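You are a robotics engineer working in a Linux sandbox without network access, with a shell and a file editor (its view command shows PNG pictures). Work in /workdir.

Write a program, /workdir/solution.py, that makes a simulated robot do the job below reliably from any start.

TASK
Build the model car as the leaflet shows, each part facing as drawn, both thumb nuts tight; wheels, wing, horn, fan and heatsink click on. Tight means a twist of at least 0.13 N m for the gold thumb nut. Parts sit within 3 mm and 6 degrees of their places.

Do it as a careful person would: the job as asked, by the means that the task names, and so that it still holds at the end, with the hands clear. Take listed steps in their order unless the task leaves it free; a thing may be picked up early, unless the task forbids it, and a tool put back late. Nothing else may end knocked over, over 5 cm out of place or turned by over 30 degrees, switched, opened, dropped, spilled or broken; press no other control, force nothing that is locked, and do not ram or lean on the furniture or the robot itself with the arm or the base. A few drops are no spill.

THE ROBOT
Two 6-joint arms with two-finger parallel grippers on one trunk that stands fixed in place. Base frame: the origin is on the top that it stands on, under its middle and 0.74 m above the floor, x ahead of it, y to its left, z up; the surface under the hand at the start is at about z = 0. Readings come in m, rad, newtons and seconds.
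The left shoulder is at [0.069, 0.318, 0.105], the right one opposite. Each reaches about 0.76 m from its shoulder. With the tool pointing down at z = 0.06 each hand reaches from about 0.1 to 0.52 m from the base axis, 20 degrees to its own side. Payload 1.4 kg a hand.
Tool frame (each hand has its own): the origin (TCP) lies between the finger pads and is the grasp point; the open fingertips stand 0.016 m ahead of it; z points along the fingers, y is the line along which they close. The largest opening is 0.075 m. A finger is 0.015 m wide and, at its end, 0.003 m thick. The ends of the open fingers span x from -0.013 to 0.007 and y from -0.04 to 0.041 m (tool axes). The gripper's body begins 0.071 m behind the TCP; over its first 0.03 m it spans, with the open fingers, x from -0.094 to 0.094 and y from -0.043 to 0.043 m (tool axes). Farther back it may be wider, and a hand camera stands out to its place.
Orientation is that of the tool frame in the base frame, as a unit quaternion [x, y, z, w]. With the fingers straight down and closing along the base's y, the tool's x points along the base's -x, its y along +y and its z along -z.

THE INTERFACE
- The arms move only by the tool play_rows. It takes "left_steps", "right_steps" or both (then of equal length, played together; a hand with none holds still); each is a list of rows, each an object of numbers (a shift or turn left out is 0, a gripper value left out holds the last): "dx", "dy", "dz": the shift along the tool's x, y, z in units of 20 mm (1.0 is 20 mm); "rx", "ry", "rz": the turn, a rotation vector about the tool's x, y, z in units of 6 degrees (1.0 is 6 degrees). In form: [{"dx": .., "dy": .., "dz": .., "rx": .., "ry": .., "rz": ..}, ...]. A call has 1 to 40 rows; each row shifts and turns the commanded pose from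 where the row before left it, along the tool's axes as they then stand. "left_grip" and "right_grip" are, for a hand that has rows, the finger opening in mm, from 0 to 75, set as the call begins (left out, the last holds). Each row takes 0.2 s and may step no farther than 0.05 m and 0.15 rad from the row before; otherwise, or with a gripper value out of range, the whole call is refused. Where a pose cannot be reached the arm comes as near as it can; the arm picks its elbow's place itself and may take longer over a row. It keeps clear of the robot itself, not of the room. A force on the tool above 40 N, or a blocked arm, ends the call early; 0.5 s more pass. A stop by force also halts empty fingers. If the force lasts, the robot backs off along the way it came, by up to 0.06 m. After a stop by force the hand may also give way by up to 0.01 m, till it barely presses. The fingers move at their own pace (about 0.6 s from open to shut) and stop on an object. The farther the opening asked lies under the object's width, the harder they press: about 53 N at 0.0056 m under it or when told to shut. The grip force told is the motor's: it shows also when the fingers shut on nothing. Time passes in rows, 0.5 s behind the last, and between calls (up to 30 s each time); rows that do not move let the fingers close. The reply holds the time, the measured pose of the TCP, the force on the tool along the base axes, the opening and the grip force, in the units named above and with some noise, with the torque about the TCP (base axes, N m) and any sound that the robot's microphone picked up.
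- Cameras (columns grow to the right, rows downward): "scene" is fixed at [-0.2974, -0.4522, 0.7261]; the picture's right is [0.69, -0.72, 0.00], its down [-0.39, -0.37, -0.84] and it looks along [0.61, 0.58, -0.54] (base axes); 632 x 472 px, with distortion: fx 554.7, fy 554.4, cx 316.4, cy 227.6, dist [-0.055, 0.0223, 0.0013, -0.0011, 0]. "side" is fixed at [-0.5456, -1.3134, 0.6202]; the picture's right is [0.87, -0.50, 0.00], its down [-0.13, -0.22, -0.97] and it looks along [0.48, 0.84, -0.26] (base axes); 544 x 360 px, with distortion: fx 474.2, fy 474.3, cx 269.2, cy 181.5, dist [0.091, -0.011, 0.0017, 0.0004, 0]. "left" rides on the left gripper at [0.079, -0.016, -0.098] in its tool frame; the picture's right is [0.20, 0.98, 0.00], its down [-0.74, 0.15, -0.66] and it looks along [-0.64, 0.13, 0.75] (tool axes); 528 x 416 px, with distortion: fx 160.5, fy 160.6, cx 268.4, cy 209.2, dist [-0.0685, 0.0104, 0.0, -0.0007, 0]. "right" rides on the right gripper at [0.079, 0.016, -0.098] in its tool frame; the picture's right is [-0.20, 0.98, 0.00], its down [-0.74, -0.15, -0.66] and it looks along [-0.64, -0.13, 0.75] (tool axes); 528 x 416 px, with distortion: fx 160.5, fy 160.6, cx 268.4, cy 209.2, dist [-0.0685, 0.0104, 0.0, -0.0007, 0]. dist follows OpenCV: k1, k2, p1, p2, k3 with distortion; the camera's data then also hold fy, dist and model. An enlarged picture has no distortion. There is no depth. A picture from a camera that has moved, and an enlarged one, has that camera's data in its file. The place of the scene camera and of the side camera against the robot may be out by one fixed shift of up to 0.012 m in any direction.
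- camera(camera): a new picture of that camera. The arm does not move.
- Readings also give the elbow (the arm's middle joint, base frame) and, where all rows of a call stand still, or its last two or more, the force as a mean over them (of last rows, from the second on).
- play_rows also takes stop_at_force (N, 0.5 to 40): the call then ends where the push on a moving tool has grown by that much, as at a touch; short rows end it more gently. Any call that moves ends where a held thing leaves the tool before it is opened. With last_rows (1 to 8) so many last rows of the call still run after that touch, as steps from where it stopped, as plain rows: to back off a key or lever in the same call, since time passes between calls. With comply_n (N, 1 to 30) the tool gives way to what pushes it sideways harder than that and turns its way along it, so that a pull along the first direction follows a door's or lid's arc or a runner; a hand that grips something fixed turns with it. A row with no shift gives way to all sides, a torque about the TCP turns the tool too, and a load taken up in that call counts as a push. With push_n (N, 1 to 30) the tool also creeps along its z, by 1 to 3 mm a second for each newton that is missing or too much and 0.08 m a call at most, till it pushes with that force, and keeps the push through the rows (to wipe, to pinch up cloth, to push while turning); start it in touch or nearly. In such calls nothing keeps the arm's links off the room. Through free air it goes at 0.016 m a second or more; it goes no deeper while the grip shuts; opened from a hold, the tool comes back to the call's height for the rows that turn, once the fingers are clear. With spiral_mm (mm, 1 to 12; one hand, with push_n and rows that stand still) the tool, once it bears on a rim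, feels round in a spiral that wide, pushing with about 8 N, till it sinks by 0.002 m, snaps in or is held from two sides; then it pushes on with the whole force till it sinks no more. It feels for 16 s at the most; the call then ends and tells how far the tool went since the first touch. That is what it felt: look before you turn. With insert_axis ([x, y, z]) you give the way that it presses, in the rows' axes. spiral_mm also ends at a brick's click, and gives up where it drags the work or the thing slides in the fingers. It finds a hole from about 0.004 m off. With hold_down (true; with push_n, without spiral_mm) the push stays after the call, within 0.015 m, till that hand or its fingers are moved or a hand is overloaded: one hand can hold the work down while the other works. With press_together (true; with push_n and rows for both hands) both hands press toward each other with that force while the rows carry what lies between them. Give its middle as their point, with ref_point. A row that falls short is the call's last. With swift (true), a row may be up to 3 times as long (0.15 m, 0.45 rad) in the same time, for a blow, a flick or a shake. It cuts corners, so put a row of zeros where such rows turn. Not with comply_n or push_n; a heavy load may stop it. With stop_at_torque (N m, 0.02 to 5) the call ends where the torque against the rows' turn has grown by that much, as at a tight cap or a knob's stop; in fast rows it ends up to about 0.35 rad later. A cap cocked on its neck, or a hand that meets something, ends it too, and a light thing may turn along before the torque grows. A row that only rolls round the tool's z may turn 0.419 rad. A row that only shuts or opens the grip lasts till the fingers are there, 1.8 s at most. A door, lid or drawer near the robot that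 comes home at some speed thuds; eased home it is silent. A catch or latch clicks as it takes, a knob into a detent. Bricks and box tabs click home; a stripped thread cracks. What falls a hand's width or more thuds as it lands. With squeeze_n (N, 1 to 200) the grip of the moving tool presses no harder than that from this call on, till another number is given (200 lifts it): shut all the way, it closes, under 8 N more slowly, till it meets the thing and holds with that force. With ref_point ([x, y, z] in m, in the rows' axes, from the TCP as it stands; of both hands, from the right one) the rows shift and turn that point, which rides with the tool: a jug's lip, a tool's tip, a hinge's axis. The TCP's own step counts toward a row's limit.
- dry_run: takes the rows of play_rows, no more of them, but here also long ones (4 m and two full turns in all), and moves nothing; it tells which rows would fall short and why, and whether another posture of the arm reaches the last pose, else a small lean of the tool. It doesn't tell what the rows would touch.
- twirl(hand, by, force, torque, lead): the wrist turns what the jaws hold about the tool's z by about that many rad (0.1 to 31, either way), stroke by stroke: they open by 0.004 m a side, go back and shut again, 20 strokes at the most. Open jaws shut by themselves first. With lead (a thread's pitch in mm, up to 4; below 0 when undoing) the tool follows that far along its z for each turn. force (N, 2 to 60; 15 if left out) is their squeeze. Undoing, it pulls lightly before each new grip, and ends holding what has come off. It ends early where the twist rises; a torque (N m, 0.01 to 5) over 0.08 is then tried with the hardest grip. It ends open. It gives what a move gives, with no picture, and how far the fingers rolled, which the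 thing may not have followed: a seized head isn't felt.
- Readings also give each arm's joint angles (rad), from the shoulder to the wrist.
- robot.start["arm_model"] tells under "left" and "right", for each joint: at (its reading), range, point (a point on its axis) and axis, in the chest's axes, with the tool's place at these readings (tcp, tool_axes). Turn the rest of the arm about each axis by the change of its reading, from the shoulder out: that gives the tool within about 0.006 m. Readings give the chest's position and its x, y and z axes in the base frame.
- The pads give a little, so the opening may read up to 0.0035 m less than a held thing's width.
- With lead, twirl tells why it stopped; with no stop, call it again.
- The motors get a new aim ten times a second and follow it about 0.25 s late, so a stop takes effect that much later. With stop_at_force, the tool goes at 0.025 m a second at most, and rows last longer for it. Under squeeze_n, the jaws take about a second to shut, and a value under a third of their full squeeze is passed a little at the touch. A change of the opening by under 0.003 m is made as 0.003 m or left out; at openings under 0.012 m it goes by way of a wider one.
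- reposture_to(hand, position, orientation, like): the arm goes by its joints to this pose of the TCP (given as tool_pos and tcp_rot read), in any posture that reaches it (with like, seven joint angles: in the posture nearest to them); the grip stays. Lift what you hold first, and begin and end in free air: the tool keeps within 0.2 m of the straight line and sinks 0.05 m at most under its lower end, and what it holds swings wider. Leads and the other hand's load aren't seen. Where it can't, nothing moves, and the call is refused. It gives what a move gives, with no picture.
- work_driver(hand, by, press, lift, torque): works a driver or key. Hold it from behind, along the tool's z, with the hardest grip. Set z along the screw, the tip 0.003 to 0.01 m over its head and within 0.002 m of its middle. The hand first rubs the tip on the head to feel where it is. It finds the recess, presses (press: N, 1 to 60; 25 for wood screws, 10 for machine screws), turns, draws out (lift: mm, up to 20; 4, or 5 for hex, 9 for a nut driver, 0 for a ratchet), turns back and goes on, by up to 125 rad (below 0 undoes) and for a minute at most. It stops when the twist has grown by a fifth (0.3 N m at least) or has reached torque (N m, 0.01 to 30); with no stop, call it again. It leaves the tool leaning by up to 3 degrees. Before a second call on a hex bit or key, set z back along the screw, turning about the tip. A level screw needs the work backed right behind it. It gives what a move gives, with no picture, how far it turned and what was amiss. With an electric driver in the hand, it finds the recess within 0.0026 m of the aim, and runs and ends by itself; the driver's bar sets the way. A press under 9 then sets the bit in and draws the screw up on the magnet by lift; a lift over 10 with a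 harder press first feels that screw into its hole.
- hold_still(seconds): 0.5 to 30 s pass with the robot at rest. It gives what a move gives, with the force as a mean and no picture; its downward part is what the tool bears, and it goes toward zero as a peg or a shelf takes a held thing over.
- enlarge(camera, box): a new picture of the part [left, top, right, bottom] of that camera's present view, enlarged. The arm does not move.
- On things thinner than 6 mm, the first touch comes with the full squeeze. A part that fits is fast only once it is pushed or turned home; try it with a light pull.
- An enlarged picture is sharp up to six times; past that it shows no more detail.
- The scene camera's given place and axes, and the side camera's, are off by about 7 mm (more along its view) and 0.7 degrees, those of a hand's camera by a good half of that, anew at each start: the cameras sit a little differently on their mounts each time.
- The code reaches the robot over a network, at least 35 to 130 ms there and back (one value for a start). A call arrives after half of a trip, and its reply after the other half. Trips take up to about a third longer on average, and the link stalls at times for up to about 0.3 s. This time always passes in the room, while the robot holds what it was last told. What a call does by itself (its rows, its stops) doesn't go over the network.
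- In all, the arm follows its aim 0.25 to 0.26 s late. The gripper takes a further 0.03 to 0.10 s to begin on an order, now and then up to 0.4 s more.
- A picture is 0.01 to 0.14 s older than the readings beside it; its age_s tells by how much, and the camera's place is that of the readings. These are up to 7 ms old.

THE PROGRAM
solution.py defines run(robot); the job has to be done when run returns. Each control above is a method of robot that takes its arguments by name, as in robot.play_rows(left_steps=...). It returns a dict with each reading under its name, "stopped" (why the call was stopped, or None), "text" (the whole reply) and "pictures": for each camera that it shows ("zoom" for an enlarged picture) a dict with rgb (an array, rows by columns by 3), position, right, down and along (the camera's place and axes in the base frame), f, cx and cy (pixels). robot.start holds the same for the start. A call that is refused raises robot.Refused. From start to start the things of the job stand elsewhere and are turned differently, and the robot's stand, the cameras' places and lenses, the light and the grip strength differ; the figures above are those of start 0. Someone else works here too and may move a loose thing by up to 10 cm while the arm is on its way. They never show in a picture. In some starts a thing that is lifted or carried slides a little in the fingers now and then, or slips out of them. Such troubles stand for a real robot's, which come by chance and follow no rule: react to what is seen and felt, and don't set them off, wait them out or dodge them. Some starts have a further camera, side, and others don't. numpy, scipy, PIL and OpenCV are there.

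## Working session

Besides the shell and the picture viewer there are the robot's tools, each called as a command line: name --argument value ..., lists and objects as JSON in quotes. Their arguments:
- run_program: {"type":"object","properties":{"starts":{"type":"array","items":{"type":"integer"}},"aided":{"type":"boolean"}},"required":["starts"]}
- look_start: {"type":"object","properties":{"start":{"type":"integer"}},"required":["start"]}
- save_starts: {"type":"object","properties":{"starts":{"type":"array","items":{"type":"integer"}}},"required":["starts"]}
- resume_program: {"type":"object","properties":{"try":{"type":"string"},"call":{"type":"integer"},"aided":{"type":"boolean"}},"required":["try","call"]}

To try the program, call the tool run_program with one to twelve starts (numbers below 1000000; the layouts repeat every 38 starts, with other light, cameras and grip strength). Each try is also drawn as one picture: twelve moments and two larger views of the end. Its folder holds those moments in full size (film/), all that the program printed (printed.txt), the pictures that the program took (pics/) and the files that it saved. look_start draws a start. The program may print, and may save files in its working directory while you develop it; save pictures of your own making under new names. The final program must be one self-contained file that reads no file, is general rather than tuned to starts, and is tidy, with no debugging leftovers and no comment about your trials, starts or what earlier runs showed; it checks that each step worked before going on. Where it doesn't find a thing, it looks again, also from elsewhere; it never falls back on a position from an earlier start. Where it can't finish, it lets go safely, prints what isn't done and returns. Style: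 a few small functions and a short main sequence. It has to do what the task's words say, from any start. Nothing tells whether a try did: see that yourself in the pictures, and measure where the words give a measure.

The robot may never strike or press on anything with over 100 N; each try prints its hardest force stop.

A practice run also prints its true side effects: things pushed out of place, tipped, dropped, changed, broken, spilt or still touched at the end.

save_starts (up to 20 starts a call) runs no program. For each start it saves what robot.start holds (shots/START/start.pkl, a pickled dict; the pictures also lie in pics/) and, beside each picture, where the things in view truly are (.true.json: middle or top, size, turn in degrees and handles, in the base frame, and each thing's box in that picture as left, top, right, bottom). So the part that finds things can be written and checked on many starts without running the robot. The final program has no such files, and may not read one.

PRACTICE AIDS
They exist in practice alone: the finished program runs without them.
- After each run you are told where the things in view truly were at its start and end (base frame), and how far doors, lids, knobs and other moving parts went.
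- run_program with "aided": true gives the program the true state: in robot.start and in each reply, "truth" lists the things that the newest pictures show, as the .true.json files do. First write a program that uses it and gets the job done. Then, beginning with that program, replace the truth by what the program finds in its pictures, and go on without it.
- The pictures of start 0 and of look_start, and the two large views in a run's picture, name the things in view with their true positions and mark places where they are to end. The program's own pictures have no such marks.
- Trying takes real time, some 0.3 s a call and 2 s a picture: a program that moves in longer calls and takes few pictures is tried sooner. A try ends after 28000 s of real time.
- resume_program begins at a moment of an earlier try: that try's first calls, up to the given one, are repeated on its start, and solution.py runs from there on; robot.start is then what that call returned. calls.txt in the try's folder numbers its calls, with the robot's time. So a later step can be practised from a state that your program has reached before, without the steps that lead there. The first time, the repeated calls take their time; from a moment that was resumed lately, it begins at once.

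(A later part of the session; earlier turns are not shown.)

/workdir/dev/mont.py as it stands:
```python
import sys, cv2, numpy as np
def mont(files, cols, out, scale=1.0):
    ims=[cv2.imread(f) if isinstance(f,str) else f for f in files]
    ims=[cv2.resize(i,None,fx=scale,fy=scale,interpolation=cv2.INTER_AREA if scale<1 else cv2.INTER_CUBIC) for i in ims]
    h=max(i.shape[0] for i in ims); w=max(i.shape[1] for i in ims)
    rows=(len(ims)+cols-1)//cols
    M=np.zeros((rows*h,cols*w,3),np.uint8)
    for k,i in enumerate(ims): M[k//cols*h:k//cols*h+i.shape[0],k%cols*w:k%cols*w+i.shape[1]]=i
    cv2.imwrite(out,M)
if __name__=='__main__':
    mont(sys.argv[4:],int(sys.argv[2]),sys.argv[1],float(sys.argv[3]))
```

```bash
cd /workdir; cat dev/src/70_survey.py; cat dev/at; ls runs | grep ^054
```

```text
# ---------------------------------------------------------------- finding the parts

HUES = dict(green=(-175, -116), lime=(-116, -85), yellow=(-88, -56), orange=(-54, -10), red=(-14, 22), purple=(30, 90), blue=(100, 165))
SHADES = dict(dark=(0, 0.46), grey=(0.17, 0.62), metal=(0.36, 0.9))
TINTS = dict(black="dark", foam="grey", steel="metal", gold="yellow", rotor="orange", **{name: name for name in HUES})
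NEAR, FAR = np.array([-385, -520, -50]), np.array([345, 510, 200])  # corners of the stretch of bench to be searched
SIGHT = 330


def tints(rgb):
    """Which of these colours, given as shares of the bench's own, have each tint."""
    tones, value = np.log(rgb + 0.06), rgb.max(-1)
    colour = tones[..., 0] - tones[..., 1] + 1j * (tones[..., 2] - tones[..., 1])
    hue, strength = np.angle(colour, deg=True), np.abs(colour)
    masks = {name: (strength > 0.33) & (hue > low) & (hue < high) for name, (low, high) in HUES.items()}
    masks.update({name: (strength < 0.28) & (value > low) & (value < high) for name, (low, high) in SHADES.items()})
    masks["metal"] |= (strength < 0.28) & (value > 1.15)
    return masks


def bare_bench(picture, scene):
    """Where a picture should show nothing but the bench. Notes the colour that the bench has there."""
    grid = np.mgrid[1:picture.size[1]:4, 1:picture.size[0]:4][::-1].transpose(1, 2, 0)
    bare = (cast(scene, picture.pose[:3, 3], picture.rays(grid))[1] == "table").reshape(grid.shape[:2])
    bare = cv2.erode(cv2.resize(bare.astype(np.uint8), tuple(picture.size), interpolation=cv2.INTER_NEAREST), np.ones((5, 5))) > 0
    colours = picture.rgb[bare] if bare.sum() > 500 else picture.rgb.reshape(-1, 3)
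    picture.white = np.median(colours[colours.sum(1) >= np.median(colours.sum(1))], 0)
    return bare


def suspects(picture, scene):
    """Sharp blots of colour on the bench that nothing known accounts for: their tint and their place in the picture."""
    bare, found = bare_bench(picture, scene), []
    steep = cv2.morphologyEx(logarithm(picture.tones()), cv2.MORPH_GRADIENT, np.ones((3, 3))).max(2) > 0.2
    masks = tints(picture.rgb / picture.white)
    for tint in *HUES, "dark", "grey":
        mask = cv2.morphologyEx((masks[tint] & bare & (steep | (tint != "grey"))).astype(np.uint8), cv2.MORPH_CLOSE, np.ones((5, 5) if tint == "grey" else (3, 3)))
        _, _, stats, middles = cv2.connectedComponentsWithStats(mask)
        for area, pixel in zip(stats[1:, cv2.CC_STAT_AREA], middles[1:]):
            point = picture.on_level(pixel, 8)
            far = norm(point - picture.pose[:3, 3])
            size = area * (far / picture.focal[0]) ** 2
            if far < SIGHT and picture.inside(pixel, 10) and not outside(point, NEAR, FAR)[0] and area > 5 and size > (20 if tint in HUES else 120):
                found.append((tint, pixel))
    return found


def showing(picture, part, pose, others):
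    """Points of a picture at which a part should show, its paint at each, and what share of the part they are."""
    corners = picture.pixels(carry(pose, part.body.corners))
    grid = np.stack(np.meshgrid(*np.linspace(corners.min(0), corners.max(0), 36).T), -1).reshape(-1, 2)
    eye, rays = picture.pose[:3, 3], picture.rays(grid)
    reach, paints, _ = cast([(part.body, pose)], eye, rays)
    shown = picture.inside(grid) & (reach < cast(others, eye, rays)[0])
    return grid[shown], paints[shown], shown.sum() / max(1, np.isfinite(reach).sum())


def likeness(picture, part, pose, others):
    """How well a picture has a part's colours where they should be; less if little of the part is in view."""
    pixels, paints, share = showing(picture, part, pose, others)
    if len(pixels) < 20:
        return 0.0
    masks = tints(sample(picture.rgb, pixels[None])[0] / picture.white)
    proper = {paint: masks[TINTS[paint]][paints == paint] for paint in TINTS if (paints == paint).sum() > 8}
    least = min((hits.mean() / 0.38 for hits in proper.values() if len(hits) > 0.015 * len(paints)), default=1)
    if "rotor" in proper and pose[2, 3] < 10 and clearance([(UNDER_DECK, HERE)], pose[None, :3, 3], 0)[0] < 0:
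        least = 0.42  # in the deck's shade the rotor doesn't show, and everything looks black
    plain = np.concatenate([hits for paint, hits in proper.items() if paint != "rotor"] + [[0.5]])
    return plain.mean() ** 2 * min(1, least) * min(1, 0.4 + share)


def merit(picture, part, pose, share, others):
    """How well a part matches a picture by the share of its edges and, less so for the sake of glare, by its colours."""
    return share * (0.35 + 0.65 * likeness(picture, part, pose, others))


def recognise(picture, part, points, radius, others, level=1.2):
    """The likeliest pose of a part that lies near one of these points and about level with the bench; and how well it matches."""
    yaws = np.arange(0, 359 / len(part.folds), 360 / (24 if part.body.radius < 45 else 48))
    turns = turn("z", rad(yaws)) @ shift(*-part.body.middle[:2])
    guesses = [guess for point in points for guess in search(picture, part.body, shift(*point[:2]) @ turns, radius, others)]
    best = 0.0, None
    for _, guess in sorted(guesses, key=lambda entry: -entry[0])[:3 + len(points)]:
        pose, _, share = fit(picture, part.body, guess, spread(4, 4, level, 0.3, 0.3, 8), others, (3, 2, 1), 6)
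        if (clearance(others[1:], carry(pose, part.skin) + (0, 0, 1 - pose[2, 3]), 0) < 0).mean() < 0.2:
            best = max(best, (share * likeness(picture, part, pose, others), pose), key=lambda entry: entry[0])
    return best


def examine(cell, arm, least_shown):
    """Looks closely at whatever the hand's camera shows that could be a missing part. Gives the picture, and the places
    that are worth another look."""
    wide, leads = arm.picture(), []
    show("wide", wide)  #DEV
    for tint, pixel in suspects(wide, cell.view(arm)):
        parts = {part.name: part for part in cell.parts if part.pose is None and tint in part.tints}.values()
        others, point = cell.view(arm), wide.on_level(pixel, 8)[0]
        if not parts or cast(others, wide.pose[:3, 3], wide.rays(pixel))[1][0] != "table":
            continue
        picture = arm.picture(point, 20 + 1.2 * max(part.body.radius for part in parts))
        bare_bench(picture, others)
        results = [(*recognise(picture, part, wide.on_level(pixel, part.body.middle[2]), 14 + 0.4 * part.body.radius, others), part)
                   for part in parts]
        match, pose, part = max(results, key=lambda result: result[0])
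        log("  suspect", tint, point, [(r[2].name, round(float(r[0]), 2)) for r in results], step_of(pose) * DEG if match else ""); show(f"{tint}_{part.name}_{match:.2f}", picture, part.body if match else None, pose, others)  #DEV
        if match > 0.28 and showing(picture, part, pose, others)[2] > least_shown:
            part.pose = pose
        elif match > 0.13 or tint in HUES:
            leads.append(point)
    return wide, leads


def peek(cell, end):
    """Looks under one end of the deck from low down. The shade there hides colours, so every place is tried."""
    places = np.array([(x, end * y, 12.0) for x in (-45, -15, 15, 45) for y in range(102, 200, 28)])
    missing = [part for part in cell.parts if part.pose is None]
    floor = max((part.body.high[2] for part in missing), default=0) - 10
    views = [(arm, *view) for arm in cell.arms if missing for view in cell.viewpoints(arm, places, (130, 300), floor, 20, floor + 70)]
    if not views:
        return
    arm, q, _ = max(views, key=lambda view: view[2].sum())
    cell.travel(arm, q, 75, [layer(floor)])
    picture = arm.picture(places.mean(0), 85)
    cell.sight(arm, picture)
    bare_bench(picture, cell.view(arm))
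    show("peek", picture, CHASSIS, HERE, [entry for entry in cell.view(arm) if entry[0] is not CHASSIS])  #DEV
    while missing:
        others = cell.view(arm)
        match, pose, part = max(((*recognise(picture, part, places, 18, others, 0.3), part) for part in missing), key=lambda result: result[0])
        log("  peek", end, arm.name, picture.pose[:3, 3], part.name, match, step_of(pose) * DEG if match else ""); show(f"peek_{part.name}_{match:.2f}", picture, part.body if match else None, pose, others)  #DEV
        if match < 0.23 or showing(picture, part, pose, others)[2] < 0.5:
            break
        part.pose = pose
        missing.remove(part)


def survey(cell, wanted, near=None):
    """Looks over the bench, first near a point if one is given, till the wanted parts are found."""
    points = np.array([(x, y, 8.0) for x in range(NEAR[0], FAR[0], 20) for y in range(NEAR[1], FAR[1], 20)])
    points = points[clearance(cell.fixtures()[1:], points, 0) > 2]
    worth, chances = np.where(outside(points, CHASSIS.low, CHASSIS.high) < 30, 3.0, 1.0), np.full(len(points), 3.0)
    if near is not None:
        worth *= 1 + 30 * np.exp(-norm(points - near, axis=1) / 80)
    for count in range(45):
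        for end in (1, -1) if count % 8 == 2 and (count > 2 or near is not None and outside(near[None], CHASSIS.low, CHASSIS.high)[0] < 40) else ():
            with suppress(Trouble):
                peek(cell, end if near is None else end * np.sign(near[1]))
        if all(part.pose is not None for part in wanted):
            return
        targets = cell.random.choice(len(points), 400, p=worth / worth.sum())
        views = [(arm, q, seen) for arm in cell.arms for q, seen in cell.viewpoints(arm, points[targets], (120, SIGHT / 1.3), 42, 20)]
        if not views:
            continue
        arm, q, _ = max(views, key=lambda view: view[2].sum() * (1 if view[0] is cell.busy else 0.7))
        worth[targets[~np.any([seen for _, _, seen in views], 0)]] *= 0.7
        try:
            cell.travel(arm, q, 75, [layer(42)])
        except Trouble:
            continue
        wide, leads = examine(cell, arm, 0.55 - count / 70)
        seen = visible(wide, points, cell.view(arm), SIGHT - 10)
        log("view", arm.name, seen.sum(), worth[seen].sum() / worth.sum(), (worth > 0.9).sum(), [part.name for part in wanted if part.pose is None])  #DEV
        worth[seen] *= 0.03
        close = (norm(points[:, None] - np.reshape(leads, (-1, 3)), axis=2) < 25).any(1)
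        worth[close] = np.maximum(worth[close], 1.5 * chances[close])
        chances[close] -= 1
    if any(part.pose is None for part in wanted[:1]):
        raise Impasse(f"the {wanted[0].name} is nowhere to be seen")


#!/bin/bash
# at run from to : log lines between these calls
d=$(ls -d /workdir/runs/*$1* | tail -1)
awk -v a=$2 -v b=$3 '{n=substr($1,2)+0} n>=a && n<=b' $d/log.txt | grep -v "stops so far" | grep -v "${X:-suspect\|\] view \|sight \|direct \|CMP}" | sed 's/  */ /g; s/\[ /[/g; s/ t[0-9]* c[0-9]*\]/]/; s/; the commanded pose.*\] F/ F/' | cut -c1-${W:-140} | head -${N:-50}
054_start252
054_start253
054_start254
054_start255
054_start256
054_start257
054_start258
054_start259
054_start260
054_start261
054_start262
054_start263
```

```bash
cd /workdir; sed -n 362,378p dev/src/90_handle.py; cat dev/src/60_cell.py
```

```text
        left.holding = touch(cell, counterholds(cell, spot)).q
        for force in 4, 10, 20:
            left.bear(fingertip(left), -force * UP)
    try:
        arm = touch(cell, touches(cell, [right] if tipping else cell.arms, [spot]))
        arm.slide(shift(*-5 * up) @ arm.tool, 3)
        press(arm, fingertip(arm), -up, CLICKING if part.fastening else (5, 10))
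        lift_off(cell, arm, up)
    finally:
        if tipping:
            left.bear(fingertip(left), -8 * UP)
            lift_off(cell, left, UP)
            left.holding = left.q
            with suppress(Trouble):
                cell.travel(right, HOME)
            left.holding, cell.busy = None, left
    return arm.snapped
# ---------------------------------------------------------------- the bench as the robot knows it

TRUNK = Body(rod(0, 0, 62, 0, 65, "skip") + rod(0, 0, 40, 65, 700, "skip"))
FOOT = Body(box(-35, 0, 84, 212, 0, 10, "skip") + box(-30, 0, 94, 176, 0, 57, "skip") + box(-28, 0, 100, 70, 0, 108, "skip"))
WORKING = np.array([0, 0.45, 1.3, 1.4, 0, 0])
LIFTS = [(-8, 0, 4), (0, -10, 4), (-16, 0, 8), (-20, 12, 4), (-12, -12, 12), (-30, 10, 10), (-40, 25, 0), (-35, 0, 20)]


class Cell:
    def __init__(self, robot):
        self.robot, self.arms, self.parts = robot, [Arm(robot, "left"), Arm(robot, "right")], kit()
        self.strap = next(part for part in self.parts if part.name == "strap")
        self.mounts = self.bench = self.rod_rack = self.leaflet = HERE
        self.random, self.busy = np.random.default_rng(0), None

    def fixtures(self):
        feet = [(FOOT, arm.base @ shift(*arm.flaws[:2], -arm.foot[2, 3])) for arm in self.arms]
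        return [(TABLE, HERE), (CHASSIS, HERE), (RACKS, self.bench), (ROD_RACK, self.rod_rack), (ROOM, self.bench), (LEAFLET, self.leaflet),
                (TRUNK, self.mounts), *feet]

    def scene(self, arm, *without):
        """Everything that an arm could run into or that could be in its view, but these parts."""
        parts = [(part.body, part.pose) for part in self.parts if part.pose is not None and part not in without and part is not arm.load]
        return [*self.fixtures(), *self.arms[arm is self.arms[0]].bulk(), *parts]

    def view(self, arm, *without):
        """The scene, with the arm's own hand and load."""
        load = [(arm.load.body, arm.tool @ inv(arm.grasp))] if arm.load and arm.load not in without else []
        return self.scene(arm, *without) + [arm.hand()] + load

    def route(self, arm, goal, opening, extra=(), margin=14.0):
        """Postures by which an arm gets to a goal without touching anything; with a smaller margin if it has to be."""
        scene, load = self.scene(arm) + list(extra), arm.cargo()
        ends = np.array([arm.q, goal])
        spare, places = arm.room(ends, scene, opening, load), arm.frames(ends)[3]

        def free(start, end):
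            postures = np.linspace(start, end, 3 + int(np.abs(end - start) @ (550, 550, 400, 250, 200, 130) / 20))
            far, turned = gap(places[:, None], arm.frames(postures)[3])
            allowed = np.minimum(spare, spare.min(1, keepdims=True) + 4)[:, None] - 1 + 0.2 * (far + turned)[..., None]
            return (outreach(postures).min() > min(45, outreach(ends).min() - 1)
                    and (arm.room(postures, scene, opening, load) > np.minimum(allowed.min(0), margin)).all())

        if free(*ends):
            return [goal]
        trees = [[arm.q]], [[goal]]
        for attempt, side in itertools.product(range(70), (0, 1)):
            if attempt < len(LIFTS):
                path, step = trees[side][0], np.r_[0, rad(LIFTS[attempt]), 0, 0]
            else:
                path = trees[side][self.random.integers(len(trees[side]))]
                step = (HOME - path[-1]) * self.random.uniform(0, 0.5, 6) + self.random.normal(0, 0.15, 6)
            path = path + [np.clip(path[-1] + step, LOWEST + 0.03, HIGHEST - 0.03)]
            if free(*path[-2:]):
                trees[side].append(path)
                for other in sorted(trees[1 - side], key=lambda other: norm(other[-1] - path[-1]))[:4]:
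                    if free(path[-1], other[-1]):
                        return (other + path[::-1] if side else path + other[::-1])[1:]
        if margin < 4:
            raise Trouble(f"no free way for the {arm.name} arm")
        return self.route(arm, goal, opening, extra, margin - 5.5)

    def make_way(self, arm):
        """Sends the other arm home, unless it holds the car down."""
        other = self.arms[arm is self.arms[0]]
        if np.abs(other.q - HOME).max() > 0.1 and other.holding is None:
            other.swing(self.route(other, HOME, other.opening))

    def travel(self, arm, goal, opening=None, extra=()):
        self.make_way(arm)
        self.busy, width = arm, arm.width if opening is None else max(arm.width, opening)
        arm.swing(self.route(arm, goal, width, extra), opening)

    def roomy(self, arm, tool, way, opening):
        """The first pose along a way at which the hand and its load are well clear of everything, or else the best."""
        tools = shift(*np.outer(way, range(0, 60, 6))) @ tool
        postures = arm.joints(tools, -0.02)
        count = np.argmax(np.r_[np.isnan(postures[:, 0]), True])
        if not count:
            return tool
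        rooms = arm.room(postures[:count], self.scene(arm), opening, arm.cargo()).min(1)
        rooms[np.minimum.accumulate(rooms) < min(1, rooms[0] - 2)] = -np.inf
        return tools[np.argmax(np.minimum(rooms, 13) - np.arange(count) / 9)]

    def approach(self, arm, tool, way, opening=None):
        """Takes the hand to a pose, at last straight against a way."""
        start = self.roomy(arm, tool, way, arm.width if opening is None else opening)
        self.travel(arm, arm.nearest(start), opening)
        if gap(start, tool)[0] > 1 and not arm.slide(tool) and gap(arm.tool, tool)[0] > 12:
            raise Trouble(f"the {arm.name} arm was stopped on its way")

    def withdraw(self, arm, way):
        goal = self.roomy(arm, arm.tool, way, arm.width)
        if gap(arm.tool, goal)[0] > 1:
            arm.slide(goal)

    def back_off(self, arm):
        """Takes the empty hand away from what it was at: back along its fingers, then up."""
        self.withdraw(arm, -arm.tool[:3, 2])
        self.withdraw(arm, UP)

    def sight(self, arm, picture, roughly=False):
        """Sets a picture's pose right by the chassis in it, and lets the arm learn from that."""
        others, guesses = [entry for entry in self.view(arm) if entry[0] is not CHASSIS], [HERE]
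        if roughly:
            eye = picture.pose
            tipped = [eye @ turn("x", angle) @ inv(eye) for angle in rad([0, 3.5, -3.5])[:1 if arm.sightings else 3]]
            guesses += [pose for _, pose in search(picture, CHASSIS, tipped, 20 if arm.sightings else 45, others[:1])]
        doubt = arm.camera_doubt() * 2
        pose, told, share = max((fit(picture, CHASSIS, guess, doubt, others, (3, 2, 1) if roughly else (2, 1)) for guess in guesses),
                                key=lambda result: result[2])
        log("  sight", arm.name, share, "tcp off", step_of(inv(arm.tool) @ inv(pose) @ arm.tool) * DEG)  #DEV
        if roughly or share < 0.38: show("sight", picture, CHASSIS, pose, others)  #DEV
        if share < 0.38 and not roughly:
            guesses = [HERE] + [pose for _, pose in search(picture, CHASSIS, turn("z", rad([0, -2, 2, -4, 4, -6, 6])), 22, others)[:3]]
            needed, wider = max(0.48, share + 0.18), doubt + spread(3, 4, 0, 0, 0, 1)
            pose, told, share = max((fit(picture, CHASSIS, guess, wider, others, (4, 2, 1)) for guess in guesses), key=lambda result: result[2])
            log("  PUSHED?", share, step_of(pose) * DEG)  #DEV
            if share < needed:
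                return
            self.follow(shift(*pose[:2, 3]) @ turn("z", step_of(pose)[5]))
        if share > (0.45 if roughly else 0.38):
            picture.pose = inv(pose) @ picture.pose
            arm.learn(picture.pose, told)

    def follow(self, pose):
        """Takes the world frame along with the chassis, which has been pushed to a pose."""
        self.mounts, self.bench, self.rod_rack, self.leaflet = inv(pose) @ np.array([self.mounts, self.bench, self.rod_rack, self.leaflet])
        for arm in self.arms:
            arm.base = inv(pose) @ arm.base
            arm.allow_for_play(2)
        for part in self.parts:
            if part.pose is not None and not part.placed:
                part.pose = inv(pose) @ part.pose

    def viewpoints(self, arm, targets, reach, floor, count=25, ceiling=np.inf):
        """Free postures, with all of the arm above some floor and its camera under some ceiling, from which the camera is
        aimed at one of these points; and which of the points it then sees."""
        draw, n = self.random.uniform, 1500 if np.isinf(ceiling) else 15000
        aims = targets[self.random.integers(len(targets), size=n)]
        heading = np.arctan2(*(aims - arm.base[:3, 3]).T[1::-1])
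        tools = turn("z", heading) @ turn("y", rad(draw(115, 195, n))) @ turn("x", rad(draw(-40, 40, n))) @ turn("z", rad(draw(-100, 100, n)))
        cameras = tools @ arm.mount
        rays = unit(np.c_[draw(-0.3, 0.3, n), draw(-0.8, -0.4, n), np.ones(n)]) * draw(*reach, (n, 1))
        tools[:, :3, 3] = aims - cameras[:, :3, 3] - np.einsum("nij,nj->ni", cameras[:, :3, :3], rays)
        postures = arm.joints(tools[(tools @ arm.mount)[:, 2, 3] < ceiling])
        postures = postures[outreach(postures) > 45][:10 * count]
        scene = self.scene(arm)
        postures = postures[arm.room(postures, scene + [layer(floor)], 75).min(1, initial=20) >= 19][:count]
        hand, found = Body(fingers(75) + PALM), []
        for q in postures:
            tool = arm.frames(q)[3]
            found.append((q, visible(Picture(arm.lens, tool @ arm.mount), targets, scene + [(hand, tool)], 1.3 * reach[1])))
        return found


def layer(height):
    """The space up to some height, to keep out of while it is not known what lies on the bench."""
    return Body(box(0, 0, 2000, 3000, 0, height, "skip")), HERE


def visible(picture, points, scene, reach):
    rays = points - picture.pose[:3, 3]
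    seen = picture.inside(picture.pixels(points), 18) & (norm(rays, axis=1) < reach) & (unit(rays) @ picture.pose[:3, 2] > 0.45)
    seen[seen] = cast(scene, picture.pose[:3, 3], rays[seen])[0] > 0.99
    return seen


def chassis_in(data):
    """Where a picture shows the chassis in the base frame, and how clearly."""
    picture, table = Picture(data, camera_pose(data)), [(TABLE, shift(400))]
    guesses = [shift(x, y) for x in (280, 400) for y in range(-240, 601, 120)]
    found = [entry for guess in guesses for entry in search(picture, CHASSIS, [guess], 70, table)]
    fits = [fit(picture, CHASSIS, pose, spread(12, 12, 6, 0.6, 0.6, 2), table, (3, 2, 1)) for _, pose in sorted(found, key=lambda entry: -entry[0])[:3]]
    return max(((share, pose) for pose, _, share in fits), key=lambda entry: entry[0], default=(0, HERE))


def find_leaflet(cell, chassis):
    """The leaflet may stand anywhere along the wall; only its ends tell where."""
    others = [(TABLE, HERE), (CHASSIS, HERE), (Body(box(403, 0, 100, 2400, 0, 900, "deck")), HERE), *cell.arms[0].bulk(), *cell.arms[1].bulk()]
    best = 0, 0
    for camera in "scene", "side":
        if best[0] < 0.6 and camera in cell.robot.start["pictures"]:
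            data = cell.robot.camera(camera=camera)["pictures"][camera]
            picture = Picture(data, inv(chassis) @ camera_pose(data))
            fits = [fit(picture, LEAFLET_ENDS, shift(0, y), spread(4, 25, 4, 0.4, 0.4, 0.6), others, (3, 2, 1), 2) for y in range(-140, 201, 20)]
            best = max(best, *((share, pose[1, 3]) for pose, _, share in fits))
            log("leaflet", camera, np.array(best), max(s for q, _, s in fits if abs(q[1, 3] - best[1]) > 25)); show("leaflet", picture, LEAFLET_ENDS, shift(0, best[1]), others)  #DEV
    cell.leaflet = shift(0, best[1])


def get_bearings(cell):
    """Folds the arms, finds the chassis, and lets each arm learn its flaws by looking at it from many postures."""
    share, pose = chassis_in(cell.robot.start["pictures"]["scene"])
    for arm in cell.arms:
        arm.swing([arm.q + rad([0, -12, -2, 0, 0, 0]), np.r_[arm.q[0], HOME[1:]], HOME], 75)
    for camera in cell.robot.start["pictures"]:
        if share < 0.33:
            share, pose = chassis_in(cell.robot.camera(camera=camera)["pictures"][camera])
    log("chassis", share, step_of(pose) * DEG)  #DEV
    if share < 0.33:
        raise Trouble("the chassis is nowhere to be seen")
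    cell.mounts = inv(shift(*pose[:2, 3]) @ turn("z", step_of(pose)[5]))
    for arm in cell.arms:
        arm.base = cell.mounts @ arm.foot
    find_leaflet(cell, pose)
    marks = np.array([(x, y, DECK + 9.0) for x in (-45, 0, 45) for y in range(-180, 181, 45)])
    for arm in cell.arms:
        arm.base, steady = cell.mounts @ arm.foot, False
        for _ in range(12):
            floor = 85 if arm.sightings else 125
            views = cell.viewpoints(arm, marks, (190 if arm.sightings else 260, max(330, norm(arm.base[:2, 3]) - 300)), floor)
            if not views or len(arm.sightings) >= 7:
                break
            q = max(views, key=lambda view: view[1].sum() * min([2.5] + [norm((view[0] - old[0]) * (2, 1, 1, 1, 2, 1)) for old in arm.sightings]))[0]
            cell.travel(arm, q, extra=[layer(floor - 20)])
            steady = steady or arm.find_fingers()
            cell.sight(arm, arm.picture(np.array([0, 0, DECK]), 140), roughly=len(arm.sightings) < 4)
        cell.mounts = shift(*(arm.frames(WORKING)[3] - arm.base @ links(WORKING)[3])[:2, 3]) @ cell.mounts
        log("mounts", step_of(inv(cell.mounts)) * DEG)  #DEV
        log("flaws", arm.name, arm.flaws * np.r_[DEG, DEG, [57.3] * 9])  #DEV
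```

```bash
cd /workdir; N=70 W=170 dev/at 054_start259 1480 1560
```

```text
[1481] in hand 0.84 [-0.15 -0.04 -0.01 -0.03 0.02 -0.01]
[1492] bore 3 moved [-2. 0.31 -7.69] 1.19 F [-0.6, 0.8, 2.1]
[1494] in hand 0.8 [-0.16 0.09 -0.19 0.19 -0.17 -0.2 ]
[1494] felt [-1.23 -7.26 5.51] further -19.59 ray [0.64 -0.55 -0.54]
[1497] in hand 0.85 [0.01 -0.01 0.36 -0.08 0.34 0.05]
[1502] in hand 0.84 [-0.24 -0.03 -0.11 -0.07 -0.05 0.04]
[1511] aligned [1.64 -1.28 19.86 -0.09 -0.3 -0.22]
[1515] entering [1.86 -0.87 15.03 -0.06 -0.48 -0.09]
[1517] bore 5 moved [-0.91 -0.55 -4.88] 0.59 F [3.4, -2.7, 5.9]
[1519] in hand 0.78 [0.02 -0.01 0.2 -0.02 0.18 -0. ]
[1519] pushed [1.85 -3.42 4.51 -0.38 0.14 -0.25]
[1523] INSPECT aerial [0. 0. 0. 0.] 0.04 [1.9 -5.06 1.22 0.3 0.22 -0.25]
[1526] INSPECT aerial [0.01 0.01 0.01 0.01] 0.24 [1.83 1.36 8.14 5.32 2.55 -0.01]
[1526] TROUBLE the aerial is not on its seat 
[1538] peek -1.0 right [-232.58 -296.33 144.07] aerial 0.0 [-45.95 -95.92 0. 0.04 0.04 8.09]
[1543] peek 1.0 left [-175.11 355.78 159.8 ] aerial 0.0 [-45.94 106.2 -0.02 0.07 -0.19 5.41]
```

```bash
cd /workdir; N=70 W=170 dev/at 054_start259 1400 1481; sed -n 1,169p dev/src/30_models.py | grep -n -i "aerial\|class Part" 
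```

```text
[1405] rack 0.56 [0.71 0. -0.19]
[1405] look aerial [0.6 0.61] [-1.32 0.27 0.25 3.81 -16.68 -14.87] at [85.64 259.86 4.59 4.78 -7.33 -0.21]
[1415] ease [-1.6 -0.4 -3.38]
[1418] gripped 3.7 of 4.4 opening 28.4 [0.53 0.17 0.27]
[1420] in hand 0.68 [3.19 -0.78 1.56 0.04 0.8 0.02]
[1424] in hand 0.7 [0.01 -0.03 0.42 -0.07 0.37 0.07]
[1427] in hand 0.72 [-0.66 -0.11 -1.23 -0.12 -0.96 0.1 ]
[1432] bore 3 moved [-0.77 0.31 -1.08] 0.2 F [2.0, -1.2, 4.1]
[1434] in hand 0.76 [0.03 -0.01 0.49 0.02 0.42 -0.05]
[1434] felt [1.36 4.25 13.31] further -5.3 ray [0.66 -0.55 -0.51]
[1437] in hand 0.73 [0.99 -0.41 -4.74 -0.01 0.4 -0.01]
[1441] in hand 0.72 [-0.5 -0.09 -0.96 -0.07 -0.75 0.06]
[1450] aligned [-0.11 -0.64 16.94 -0.09 0.11 -0.11]
[1454] entering [1.02 -0.37 13.48 -0.05 -0.13 -0.07]
[1456] bore 5 moved [-0.27 2.24 -11.61] 1.29 F [3.6, -2.4, 3.6]
[1458] in hand 0.72 [0.01 0.05 0.1 -0.03 0.1 0.03]
[1458] pushed [-1.21 4.6 -0.13 0.55 0.83 0.58]
[1461] in hand 0.73 [0.01 0.01 0.16 0.04 0.13 -0.06]
[1465] in hand 0.74 [-0.73 -0.06 -1.42 -0.08 -1.13 0.07]
[1472] bore 3 moved [0.3 1.69 -6.31] 0.85 F [0.6, -0.2, 1.7]
[1474] in hand 0.75 [-0. -0.02 0.19 -0.05 0.18 0.03]
[1474] felt [-0.57 4.78 5.24] further -20.69 ray [0.66 -0.54 -0.52]
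[1477] in hand 0.83 [-1.29 -0.12 -2.62 -0.12 -2.12 0.09]
[1481] in hand 0.84 [-0.15 -0.04 -0.01 -0.03 0.02 -0.01]
59:class Part:
139:    aerial = rod(0, 0, 2.2, 0, 105.5, "orange") + rod(0, 0, 3, 105.5, 112, "black")
159:              Part("aerial", aerial, shift(46, -82, DECK), 24, [((0, 0, z), "y", 4.4) for z in (50, 70, 90)], 16, "", "orange",
```

```bash
cd /workdir; sed -n 75,169p dev/src/30_models.py
```

```text
        self.grips, self.lean = grips, lean
        self.find_grasps([0], 12)

    def find_grasps(self, skews, pace):
        """Lists the poses of the hand on the part. Fingers that close on it askew can only take it to another place on the bench."""
        rows = []
        for (point, axis, width), flip, pitch, depth, skew in itertools.product(self.grips, (0, np.pi), rad(np.arange(0, 360, pace)), (6, 10, 13), rad(skews)):
            frame = turn("z", np.pi / 2) if axis == "x" else HERE if axis == "y" else turn("x", np.arctan2(axis[2], axis[1]))
            frame = turn("z", skew) @ frame @ turn("y", pitch) @ turn("z", flip)
            if (flip == 0 or len(self.folds) % 2 or any(point[:2])) and not (skew and frame[2, 2] > -0.4):
                awkward = (np.arccos(-frame[2, 2]) / 0.8) ** 2 + (depth - 6) ** 2 / 30 + norm(point[:2]) / 15 + 12 * np.sqrt(abs(skew))
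                rows.append((shift(*point) @ frame @ shift(3 - 0.4 * depth, 0, -depth), width, awkward + max(0, width - 53) / 2.5, skew))
        grasps, widths, awkward, skews = (np.array(column, float) for column in zip(*rows))
        fits = np.zeros(len(rows), bool)
        for wider in range(14):
            untried = ~fits & (widths < 68) & ((skews != 0) | (wider == 0))
            hands = carry(grasps[untried] @ shift(z=[[0], [-8]]), hand_at(widths[untried] + 3))
            fits[untried] = clearance([(self.body, HERE)], hands, HAND_BALLS[:, 3]).min((0, 2)) > 0
            widths[~fits] += 3
        self.grasps, self.widths, self.awkward, self.skews = grasps[fits], widths[fits], awkward[fits], skews[fits]
        steepness = unit(carry(self.grasps, [(79, 0, -98)])[:, 0])[:, 2]  # of the camera's view; a level one tells no depth
        self.blind = np.maximum(0, 7 - 18 * steepness) * (3 if self.fastening == "click" else self.slot is None)
        self.final = (-self.grasps[:, 2, 2] > np.cos(rad(self.lean + 1))) & (self.skews == 0)

    @property
    def middle(self):
        return carry(self.pose, [self.body.middle])[0]

    @property
    def racked(self):
        return self.slot is not None and gap(self.pose, self.slot)[0] < 25 and self.pose[:3, 2] @ self.slot[:3, 2] > 0.9

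    def lose(self, place):
        self.pose, self.lost_at, self.placed = None, place, False


def heatsink():
    def arch(y):
        return np.sqrt(19.6 ** 2 - y ** 2) - 11.4

    fins = [solid for y in np.arange(-3.5, 4) * 3.98 for solid in box(0, y, 30, 1.4, arch(y) - 1, 17, "blue")]
    ys = np.linspace(-14.6, 14.6, 5)
    return fins + [solid for a, b in zip(ys, ys[1:]) for solid in along_x(
        [(a, arch(a) - 1.5), (b, arch(b) - 1.5), (b, arch(b)), (a, arch(a))], -15, 15, "blue")]


def kit():
    """The parts in the leaflet's order."""
    servo = filleted(1, box(0, 0, 20, 40, 0, 28, "black")) + box(0, 0, 20.3, 40.3, 8.5, 20, "red") + rod(0, 10, 3, 28, 34, "gold")
    controller = filleted(1.2, box(0, 0, 34, 40, 0, 20, "green")) + rim(0, 0, 29, 29, [(0, 20), (0, 22), (2.4, 24), (2.4, 20)], "green")
    motor = box(0, 0, 40, 30, 0, 14, "black") + across(0, 26, rod(0, 0, 18, -25, 25, "steel") + rod(0, 0, 16, 25, 27.5, "black")
                                                       + rod(0, 0, 1.5, -34, -25, "steel") + rod(0, 0, 8, -41, -34, "gold"))
    battery = filleted(2, box(0, 0, 46, 94, 0, 24, "orange")) + box(0, 0, 37, 86.5, 24, 24.1, "black")
    corner = np.array([(14, 12), (12, 14), (-12, 14), (-14, 12)])
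    fan = prism(np.r_[corner, -corner], 0, 12, "black") + hole(0, 0, 12.35, 12, "rotor")
    horn = rod(0, 0, 8, 0, 11, "purple") + hole(0, 0, 3.4, 11)
    horn += prism(np.array([(-24, -2.4), (-6, -4.4), (-6, 4.4), (-24, 2.4)]), 7.8, 11, "purple")
    side = np.array([(62, -18.5), (62, 6), (41, 17.3), (21, 23.3)])
    bumper = prism(np.r_[side, [(0, 25.2)], side[::-1] * (-1, 1)], 0, 15, "foam") + mirrored(hole(30, 0, 7.5, 15))
    end = 8.5 * np.c_[np.cos(np.linspace(0, np.pi, 7)), np.sin(np.linspace(0, np.pi, 7))] + (0, 60.5)
    strap = prism(np.r_[end, -end], 0, 4, "red") + hole(0, 59, 2.9, 4) + hole(0, -59, 2.9, 4)
    nut = rod(0, 0, 6.5, 0, 4.7, "gold") + rod(0, 0, 11, 4.7, 14, "gold") + hole(0, 0, 3, 14)
    wing = box(0, 1.7, 140.6, 37.6, 0, 2.5, "lime") + along_x([(-17, 0), (-18.2, 2.8), (-26.2, 14.4), (-27.8, 13.2)], -70.3, 70.3, "lime")
    wing += mirrored(along_x([(-26.8, 0), (20.4, 0), (20.4, 8), (-1.3, 21.5), (-28.5, 21.5)], 70.3, 72.5, "lime") + hole(25, 0, 3.25, 2.5))
    aerial = rod(0, 0, 2.2, 0, 105.5, "orange") + rod(0, 0, 3, 105.5, 112, "black")
    post = rod(0, 0, 3.42, 0, 70, "blue") + rod(0, 0, 6.45, 47.4, 50.2, "blue")
    wheel = rod(0, 0, 28.6, 0, 2, "black", 29) + rod(0, 0, 29, 2, 23, "black") + rod(0, 0, 29, 23, 25, "black", 28.6)
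    wheel += hole(0, 0, 22.15, 0, "white") + hole(0, 0, 22.15, 25, "white")
    parts = [
        Part("servo", servo, shift(31, 68, DECK), 1, [((0, 0, 19), "x", 20), ((0, 0, 19), "y", 40)], 8, "", "dark red"),
        Part("receiver", filleted(1.5, box(0, 0, 26, 36, 0, 17, "yellow")), shift(31, 14, DECK), 2,
             [((0, 0, 12.5), "x", 26), ((0, 0, 12.5), "y", 36)], 8, "", "yellow", drop=2),
        Part("speed controller", controller, shift(31, -42, DECK), 2, [((0, 0, 15), "x", 34), ((0, 0, 15), "y", 40)], 8, "", "green"),
        Part("motor", motor, shift(2, -126, DECK), 1, [((0, 0, 26), "y", 36), ((0, 0, 32), "x", 52.5)], 8, "", "grey yellow dark"),
        Part("battery", battery, shift(-28, -7, DECK), 2, [((0, y, 15), "x", 46) for y in (0, 14, 30)], 8, "", "orange dark"),
        Part("fan", fan, shift(31, -42, DECK + 20), 4, [((0, 0, 10), "x", 28)], 4, "click", "dark orange"),
        Part("horn", horn, shift(31, 78, DECK + 28), 1, [((0, 0, 7), "y", 16)], 6, "click", "purple", caught=3, sighted=0),
        Part("heatsink", heatsink(), shift(2, -126, DECK + 37.3), 2, [((0, 0, 11), "x", 30), ((0, 0, 10), "y", 29.2)], 7, "click", "blue",
             sighted=3),
        Part("bumper", bumper, shift(0, 160, DECK), 1, [((0, 3.3, 8), "y", 43.7)], 14, "", "grey dark"),
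        Part("strap", strap, shift(-28, -7, DECK + 24), 2, [((0, y, 3), "x", 17) for y in (0, 56)], 15, "", "red", shift(-145, 0, 10), 4)]
    parts += [Part("thumb nut", nut, shift(-28, y, DECK + 27.4), 24, [((0, 0, 9.5), "y", 22)], 11, "thread", "yellow", lean=0) for y in (52, -66)]
    parts += [Part("wing", wing, shift(0, -188, DECK + 62), 1, [((0, -22.8, 9), (0, 4, 3), 2.2), ((71.4, -10, 13), "x", 2.2), ((-71.4, -10, 13), "x", 2.2)],
                   8, "poke", "lime", lean=35.5),
              Part("aerial", aerial, shift(46, -82, DECK), 24, [((0, 0, z), "y", 4.4) for z in (50, 70, 90)], 16, "", "orange",
                   shift(85, 260, 5), sighted=0)]
    parts += [Part("body post", post, shift(x, 160, DECK), 24, [((0, 0, z), "y", 6.9) for z in (35, 65)], 14, "", "blue",
                   shift(85, y, 5), sighted=0) for x, y in ((30, 310), (-30, 360))]
    for out, x in (-1, 50), (1, 130):
        facing = turn("y", out * np.pi / 2)
        parts += [Part("wheel", wheel, shift(out * 65.3, y, AXLE) @ facing, 24, [((24, 0, 12.5), (0, 0, 1), 25), ((0, 0, 12.5), "y", 58)],
                       15, "pinch", "dark", shift(x - out * 12.5, slot, 34) @ facing, 5, caught=7.5, sighted=5) for y, slot in ((FRONT, -291), (REAR, -360))]
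    return parts
```

```bash
cd /workdir/runs/054_start259; ls | grep -i "_14[0-9][0-9]\|_15[0-2][0-9]\|14[0-9][0-9]_\|15[0-2][0-9]_" | head -60; cat /workdir/dev/src/45_dev.py; grep -n "46, -82" /workdir/dev/src/30_models.py
```

```text
ck1422_over_aerial.pkl
ck1522_placed_aerial.pkl
ck1526_trouble.pkl
import time, os, pickle  #DEV
np.set_printoptions(precision=2, suppress=True, linewidth=220)  #DEV
DEG, DEVS = np.array([1, 1, 1, 57.296, 57.296, 57.296]), dict(n=0, t=0, calls=0, file=None, save=True)  #DEV
def log(*a):  #DEV
    if DEVS["file"] is None: DEVS["file"] = open("log.txt", "w") if "runs" in os.getcwd() else __import__("sys").stdout  #DEV
    __import__("builtins").print(f"[{DEVS['calls']} t{DEVS['t']:.0f} c{time.process_time():.0f}]", *[round(float(x), 2) if isinstance(x, (float, np.floating)) else x for x in a], file=DEVS["file"], flush=True)  #DEV
def show(tag, picture, body=None, pose=None, others=(), more=()):  #DEV
    if not DEVS["save"]: return  #DEV
    im = (255 * (picture.rgb[..., ::-1] / 255.) ** .75).astype(np.uint8).copy()  #DEV
    for (b, p, ot), col in zip(([(body, pose, others)] if body else []) + list(more), [(0, 255, 0), (255, 0, 255), (0, 255, 255)] * 9):  #DEV
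        o = Outline(picture, b, p, ot, 4)  #DEV
        for u in o.pixels: im[int(round(u[1])), int(round(u[0]))] = col  #DEV
    DEVS["n"] += 1; name = f"v{DEVS['n']:03d}_{tag}".replace(" ", "_"); cv2.putText(im, name, (3, 12), 0, .42, (0, 255, 255), 1); cv2.imwrite(name + ".jpg", im, [1, 92])  #DEV
    pickle.dump(dict(png=cv2.imencode(".png", picture.rgb)[1], pose=picture.pose, lens=picture.lens, focal=picture.focal, centre=picture.centre, at=pose, extra=[(k if k else b, q) for b, q in others for k in [{id(TABLE): 'TABLE', id(CHASSIS): 'CHASSIS', id(RACKS): 'RACKS', id(ROD_RACK): 'ROD_RACK', id(ROOM): 'ROOM', id(LEAFLET): 'LEAFLET'}.get(id(b), getattr(b, 'name', None))]]), open(name + ".pkl", "wb"))  #DEV
def note_reply(arm, options, before=None, chunk=None):  #DEV
    if DEVS['save'] and before is not None: pickle.dump(dict(call=DEVS['calls'], arm=arm.name, before=before, cmd=solve(chunk), q=arm.q, options=options, load=arm.load and arm.load.name, force=arm.reply[arm.name + '_contact_force'], stopped=arm.reply['stopped']), open('trace.pkl', 'ab'))  #DEV
    r = arm.reply; DEVS["t"] = r["time_s"]  #DEV
    odd = [l for l in r["text"].split("\n") if l and not l.startswith(("left_", "right_", "time_s", "chest", "left joints", "right joints", "stops so far"))]  #DEV
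    if odd or r["stopped"]: log("  NOTE", arm.name, r["stopped"], odd, "F", r[arm.name + "_contact_force"])  #DEV
def note_settle(arm, goal):  #DEV
    if DEVS.get("settle"): log("    settle", (arm.tool - goal)[:3, 3], gap(arm.tool, goal)[1])  #DEV
def checkpoint(cell, tag):  #DEV
    if DEVS["save"]: pickle.dump(cell, open(f"ck{DEVS['calls']:04d}_{tag}.pkl".replace(" ", "_"), "wb"))  #DEV
19:    solids += rod(46, -82, 5.7, DECK, DECK + 16.1, "black") + hole(46, -82, 2.75, DECK + 16.1)
159:              Part("aerial", aerial, shift(46, -82, DECK), 24, [((0, 0, z), "y", 4.4) for z in (50, 70, 90)], 16, "", "orange",
```

```bash
cd /workdir/runs/054_start259; ls v*aerial*.jpg | tr '\n' ' '; ls v*hand_aerial.jpg | sed -n '3,15p' | xargs python3 /workdir/dev/mont.py /tmp/a.png 4 0.9
```

```text
v221_look_aerial.jpg v222_look_aerial.jpg v223_hand_aerial.jpg v224_hand_aerial.jpg v225_hand_aerial.jpg v226_hand_aerial.jpg v227_hand_aerial.jpg v228_hand_aerial.jpg v229_hand_aerial.jpg v230_hand_aerial.jpg v231_hand_aerial.jpg v232_hand_aerial.jpg v233_hand_aerial.jpg v234_hand_aerial.jpg v235_hand_aerial.jpg v236_hand_aerial.jpg v237_hand_aerial.jpg v238_hand_aerial.jpg v239_seated_aerial.jpg v240_seated_aerial.jpg v242_orange_aerial_0.00.jpg v245_peek_aerial_0.00.jpg v247_peek_aerial_0.00.jpg v254_orange_aerial_0.00.jpg v255_orange_aerial_0.01.jpg v259_peek_aerial_0.00.jpg v261_peek_aerial_0.00.jpg v265_orange_aerial_0.00.jpg v269_orange_aerial_0.00.jpg v271_orange_aerial_0.00.jpg v273_orange_aerial_0.00.jpg v275_peek_aerial_0.00.jpg v277_peek_aerial_0.00.jpg v285_orange_aerial_0.00.jpg v288_peek_aerial_0.00.jpg v290_peek_aerial_0.00.jpg v294_orange_aerial_0.00.jpg v295_orange_aerial_0.00.jpg v296_orange_aerial_0.00.jpg v298_orange_aerial_0.00.jpg v299_orange_aerial_0.00.jpg v301_orange_aerial_0.00.jpg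 v303_orange_aerial_0.00.jpg v306_orange_aerial_0.00.jpg v307_orange_aerial_0.00.jpg v309_peek_aerial_0.15.jpg v311_peek_aerial_0.03.jpg v313_orange_aerial_0.00.jpg v317_orange_aerial_0.00.jpg v323_peek_aerial_0.00.jpg v325_peek_aerial_0.00.jpg v329_orange_aerial_0.00.jpg v332_orange_aerial_0.00.jpg v334_peek_aerial_0.00.jpg v336_peek_aerial_0.00.jpg v339_orange_aerial_0.00.jpg v342_orange_aerial_0.00.jpg v345_orange_aerial_0.01.jpg v349_peek_aerial_0.00.jpg v351_peek_aerial_0.01.jpg v357_orange_aerial_0.00.jpg v359_orange_aerial_0.00.jpg v363_peek_aerial_0.00.jpg v365_peek_aerial_0.00.jpg v368_orange_aerial_0.00.jpg v370_orange_aerial_0.00.jpg v372_orange_aerial_0.00.jpg v374_orange_aerial_0.00.jpg v378_orange_aerial_0.00.jpg v380_peek_aerial_0.00.jpg v382_peek_aerial_0.01.jpg v390_orange_aerial_0.00.jpg v392_orange_aerial_0.00.jpg v394_peek_aerial_0.00.jpg v396_peek_aerial_0.00.jpg v400_orange_aerial_0.00.jpg v402_orange_aerial_0.00.jpg v404_orange_aerial_0.00.jpg v405_orange_aerial_0.00.jpg v407_orange_aerial_0.03.jpg v410_orange_aerial_0.00.jpg v411_orange_aerial_0.00.jpg v413_peek_aerial_0.00.jpg v415_peek_aerial_0.00.jpg v417_orange_aerial_0.00.jpg v419_orange_aerial_0.00.jpg 
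```

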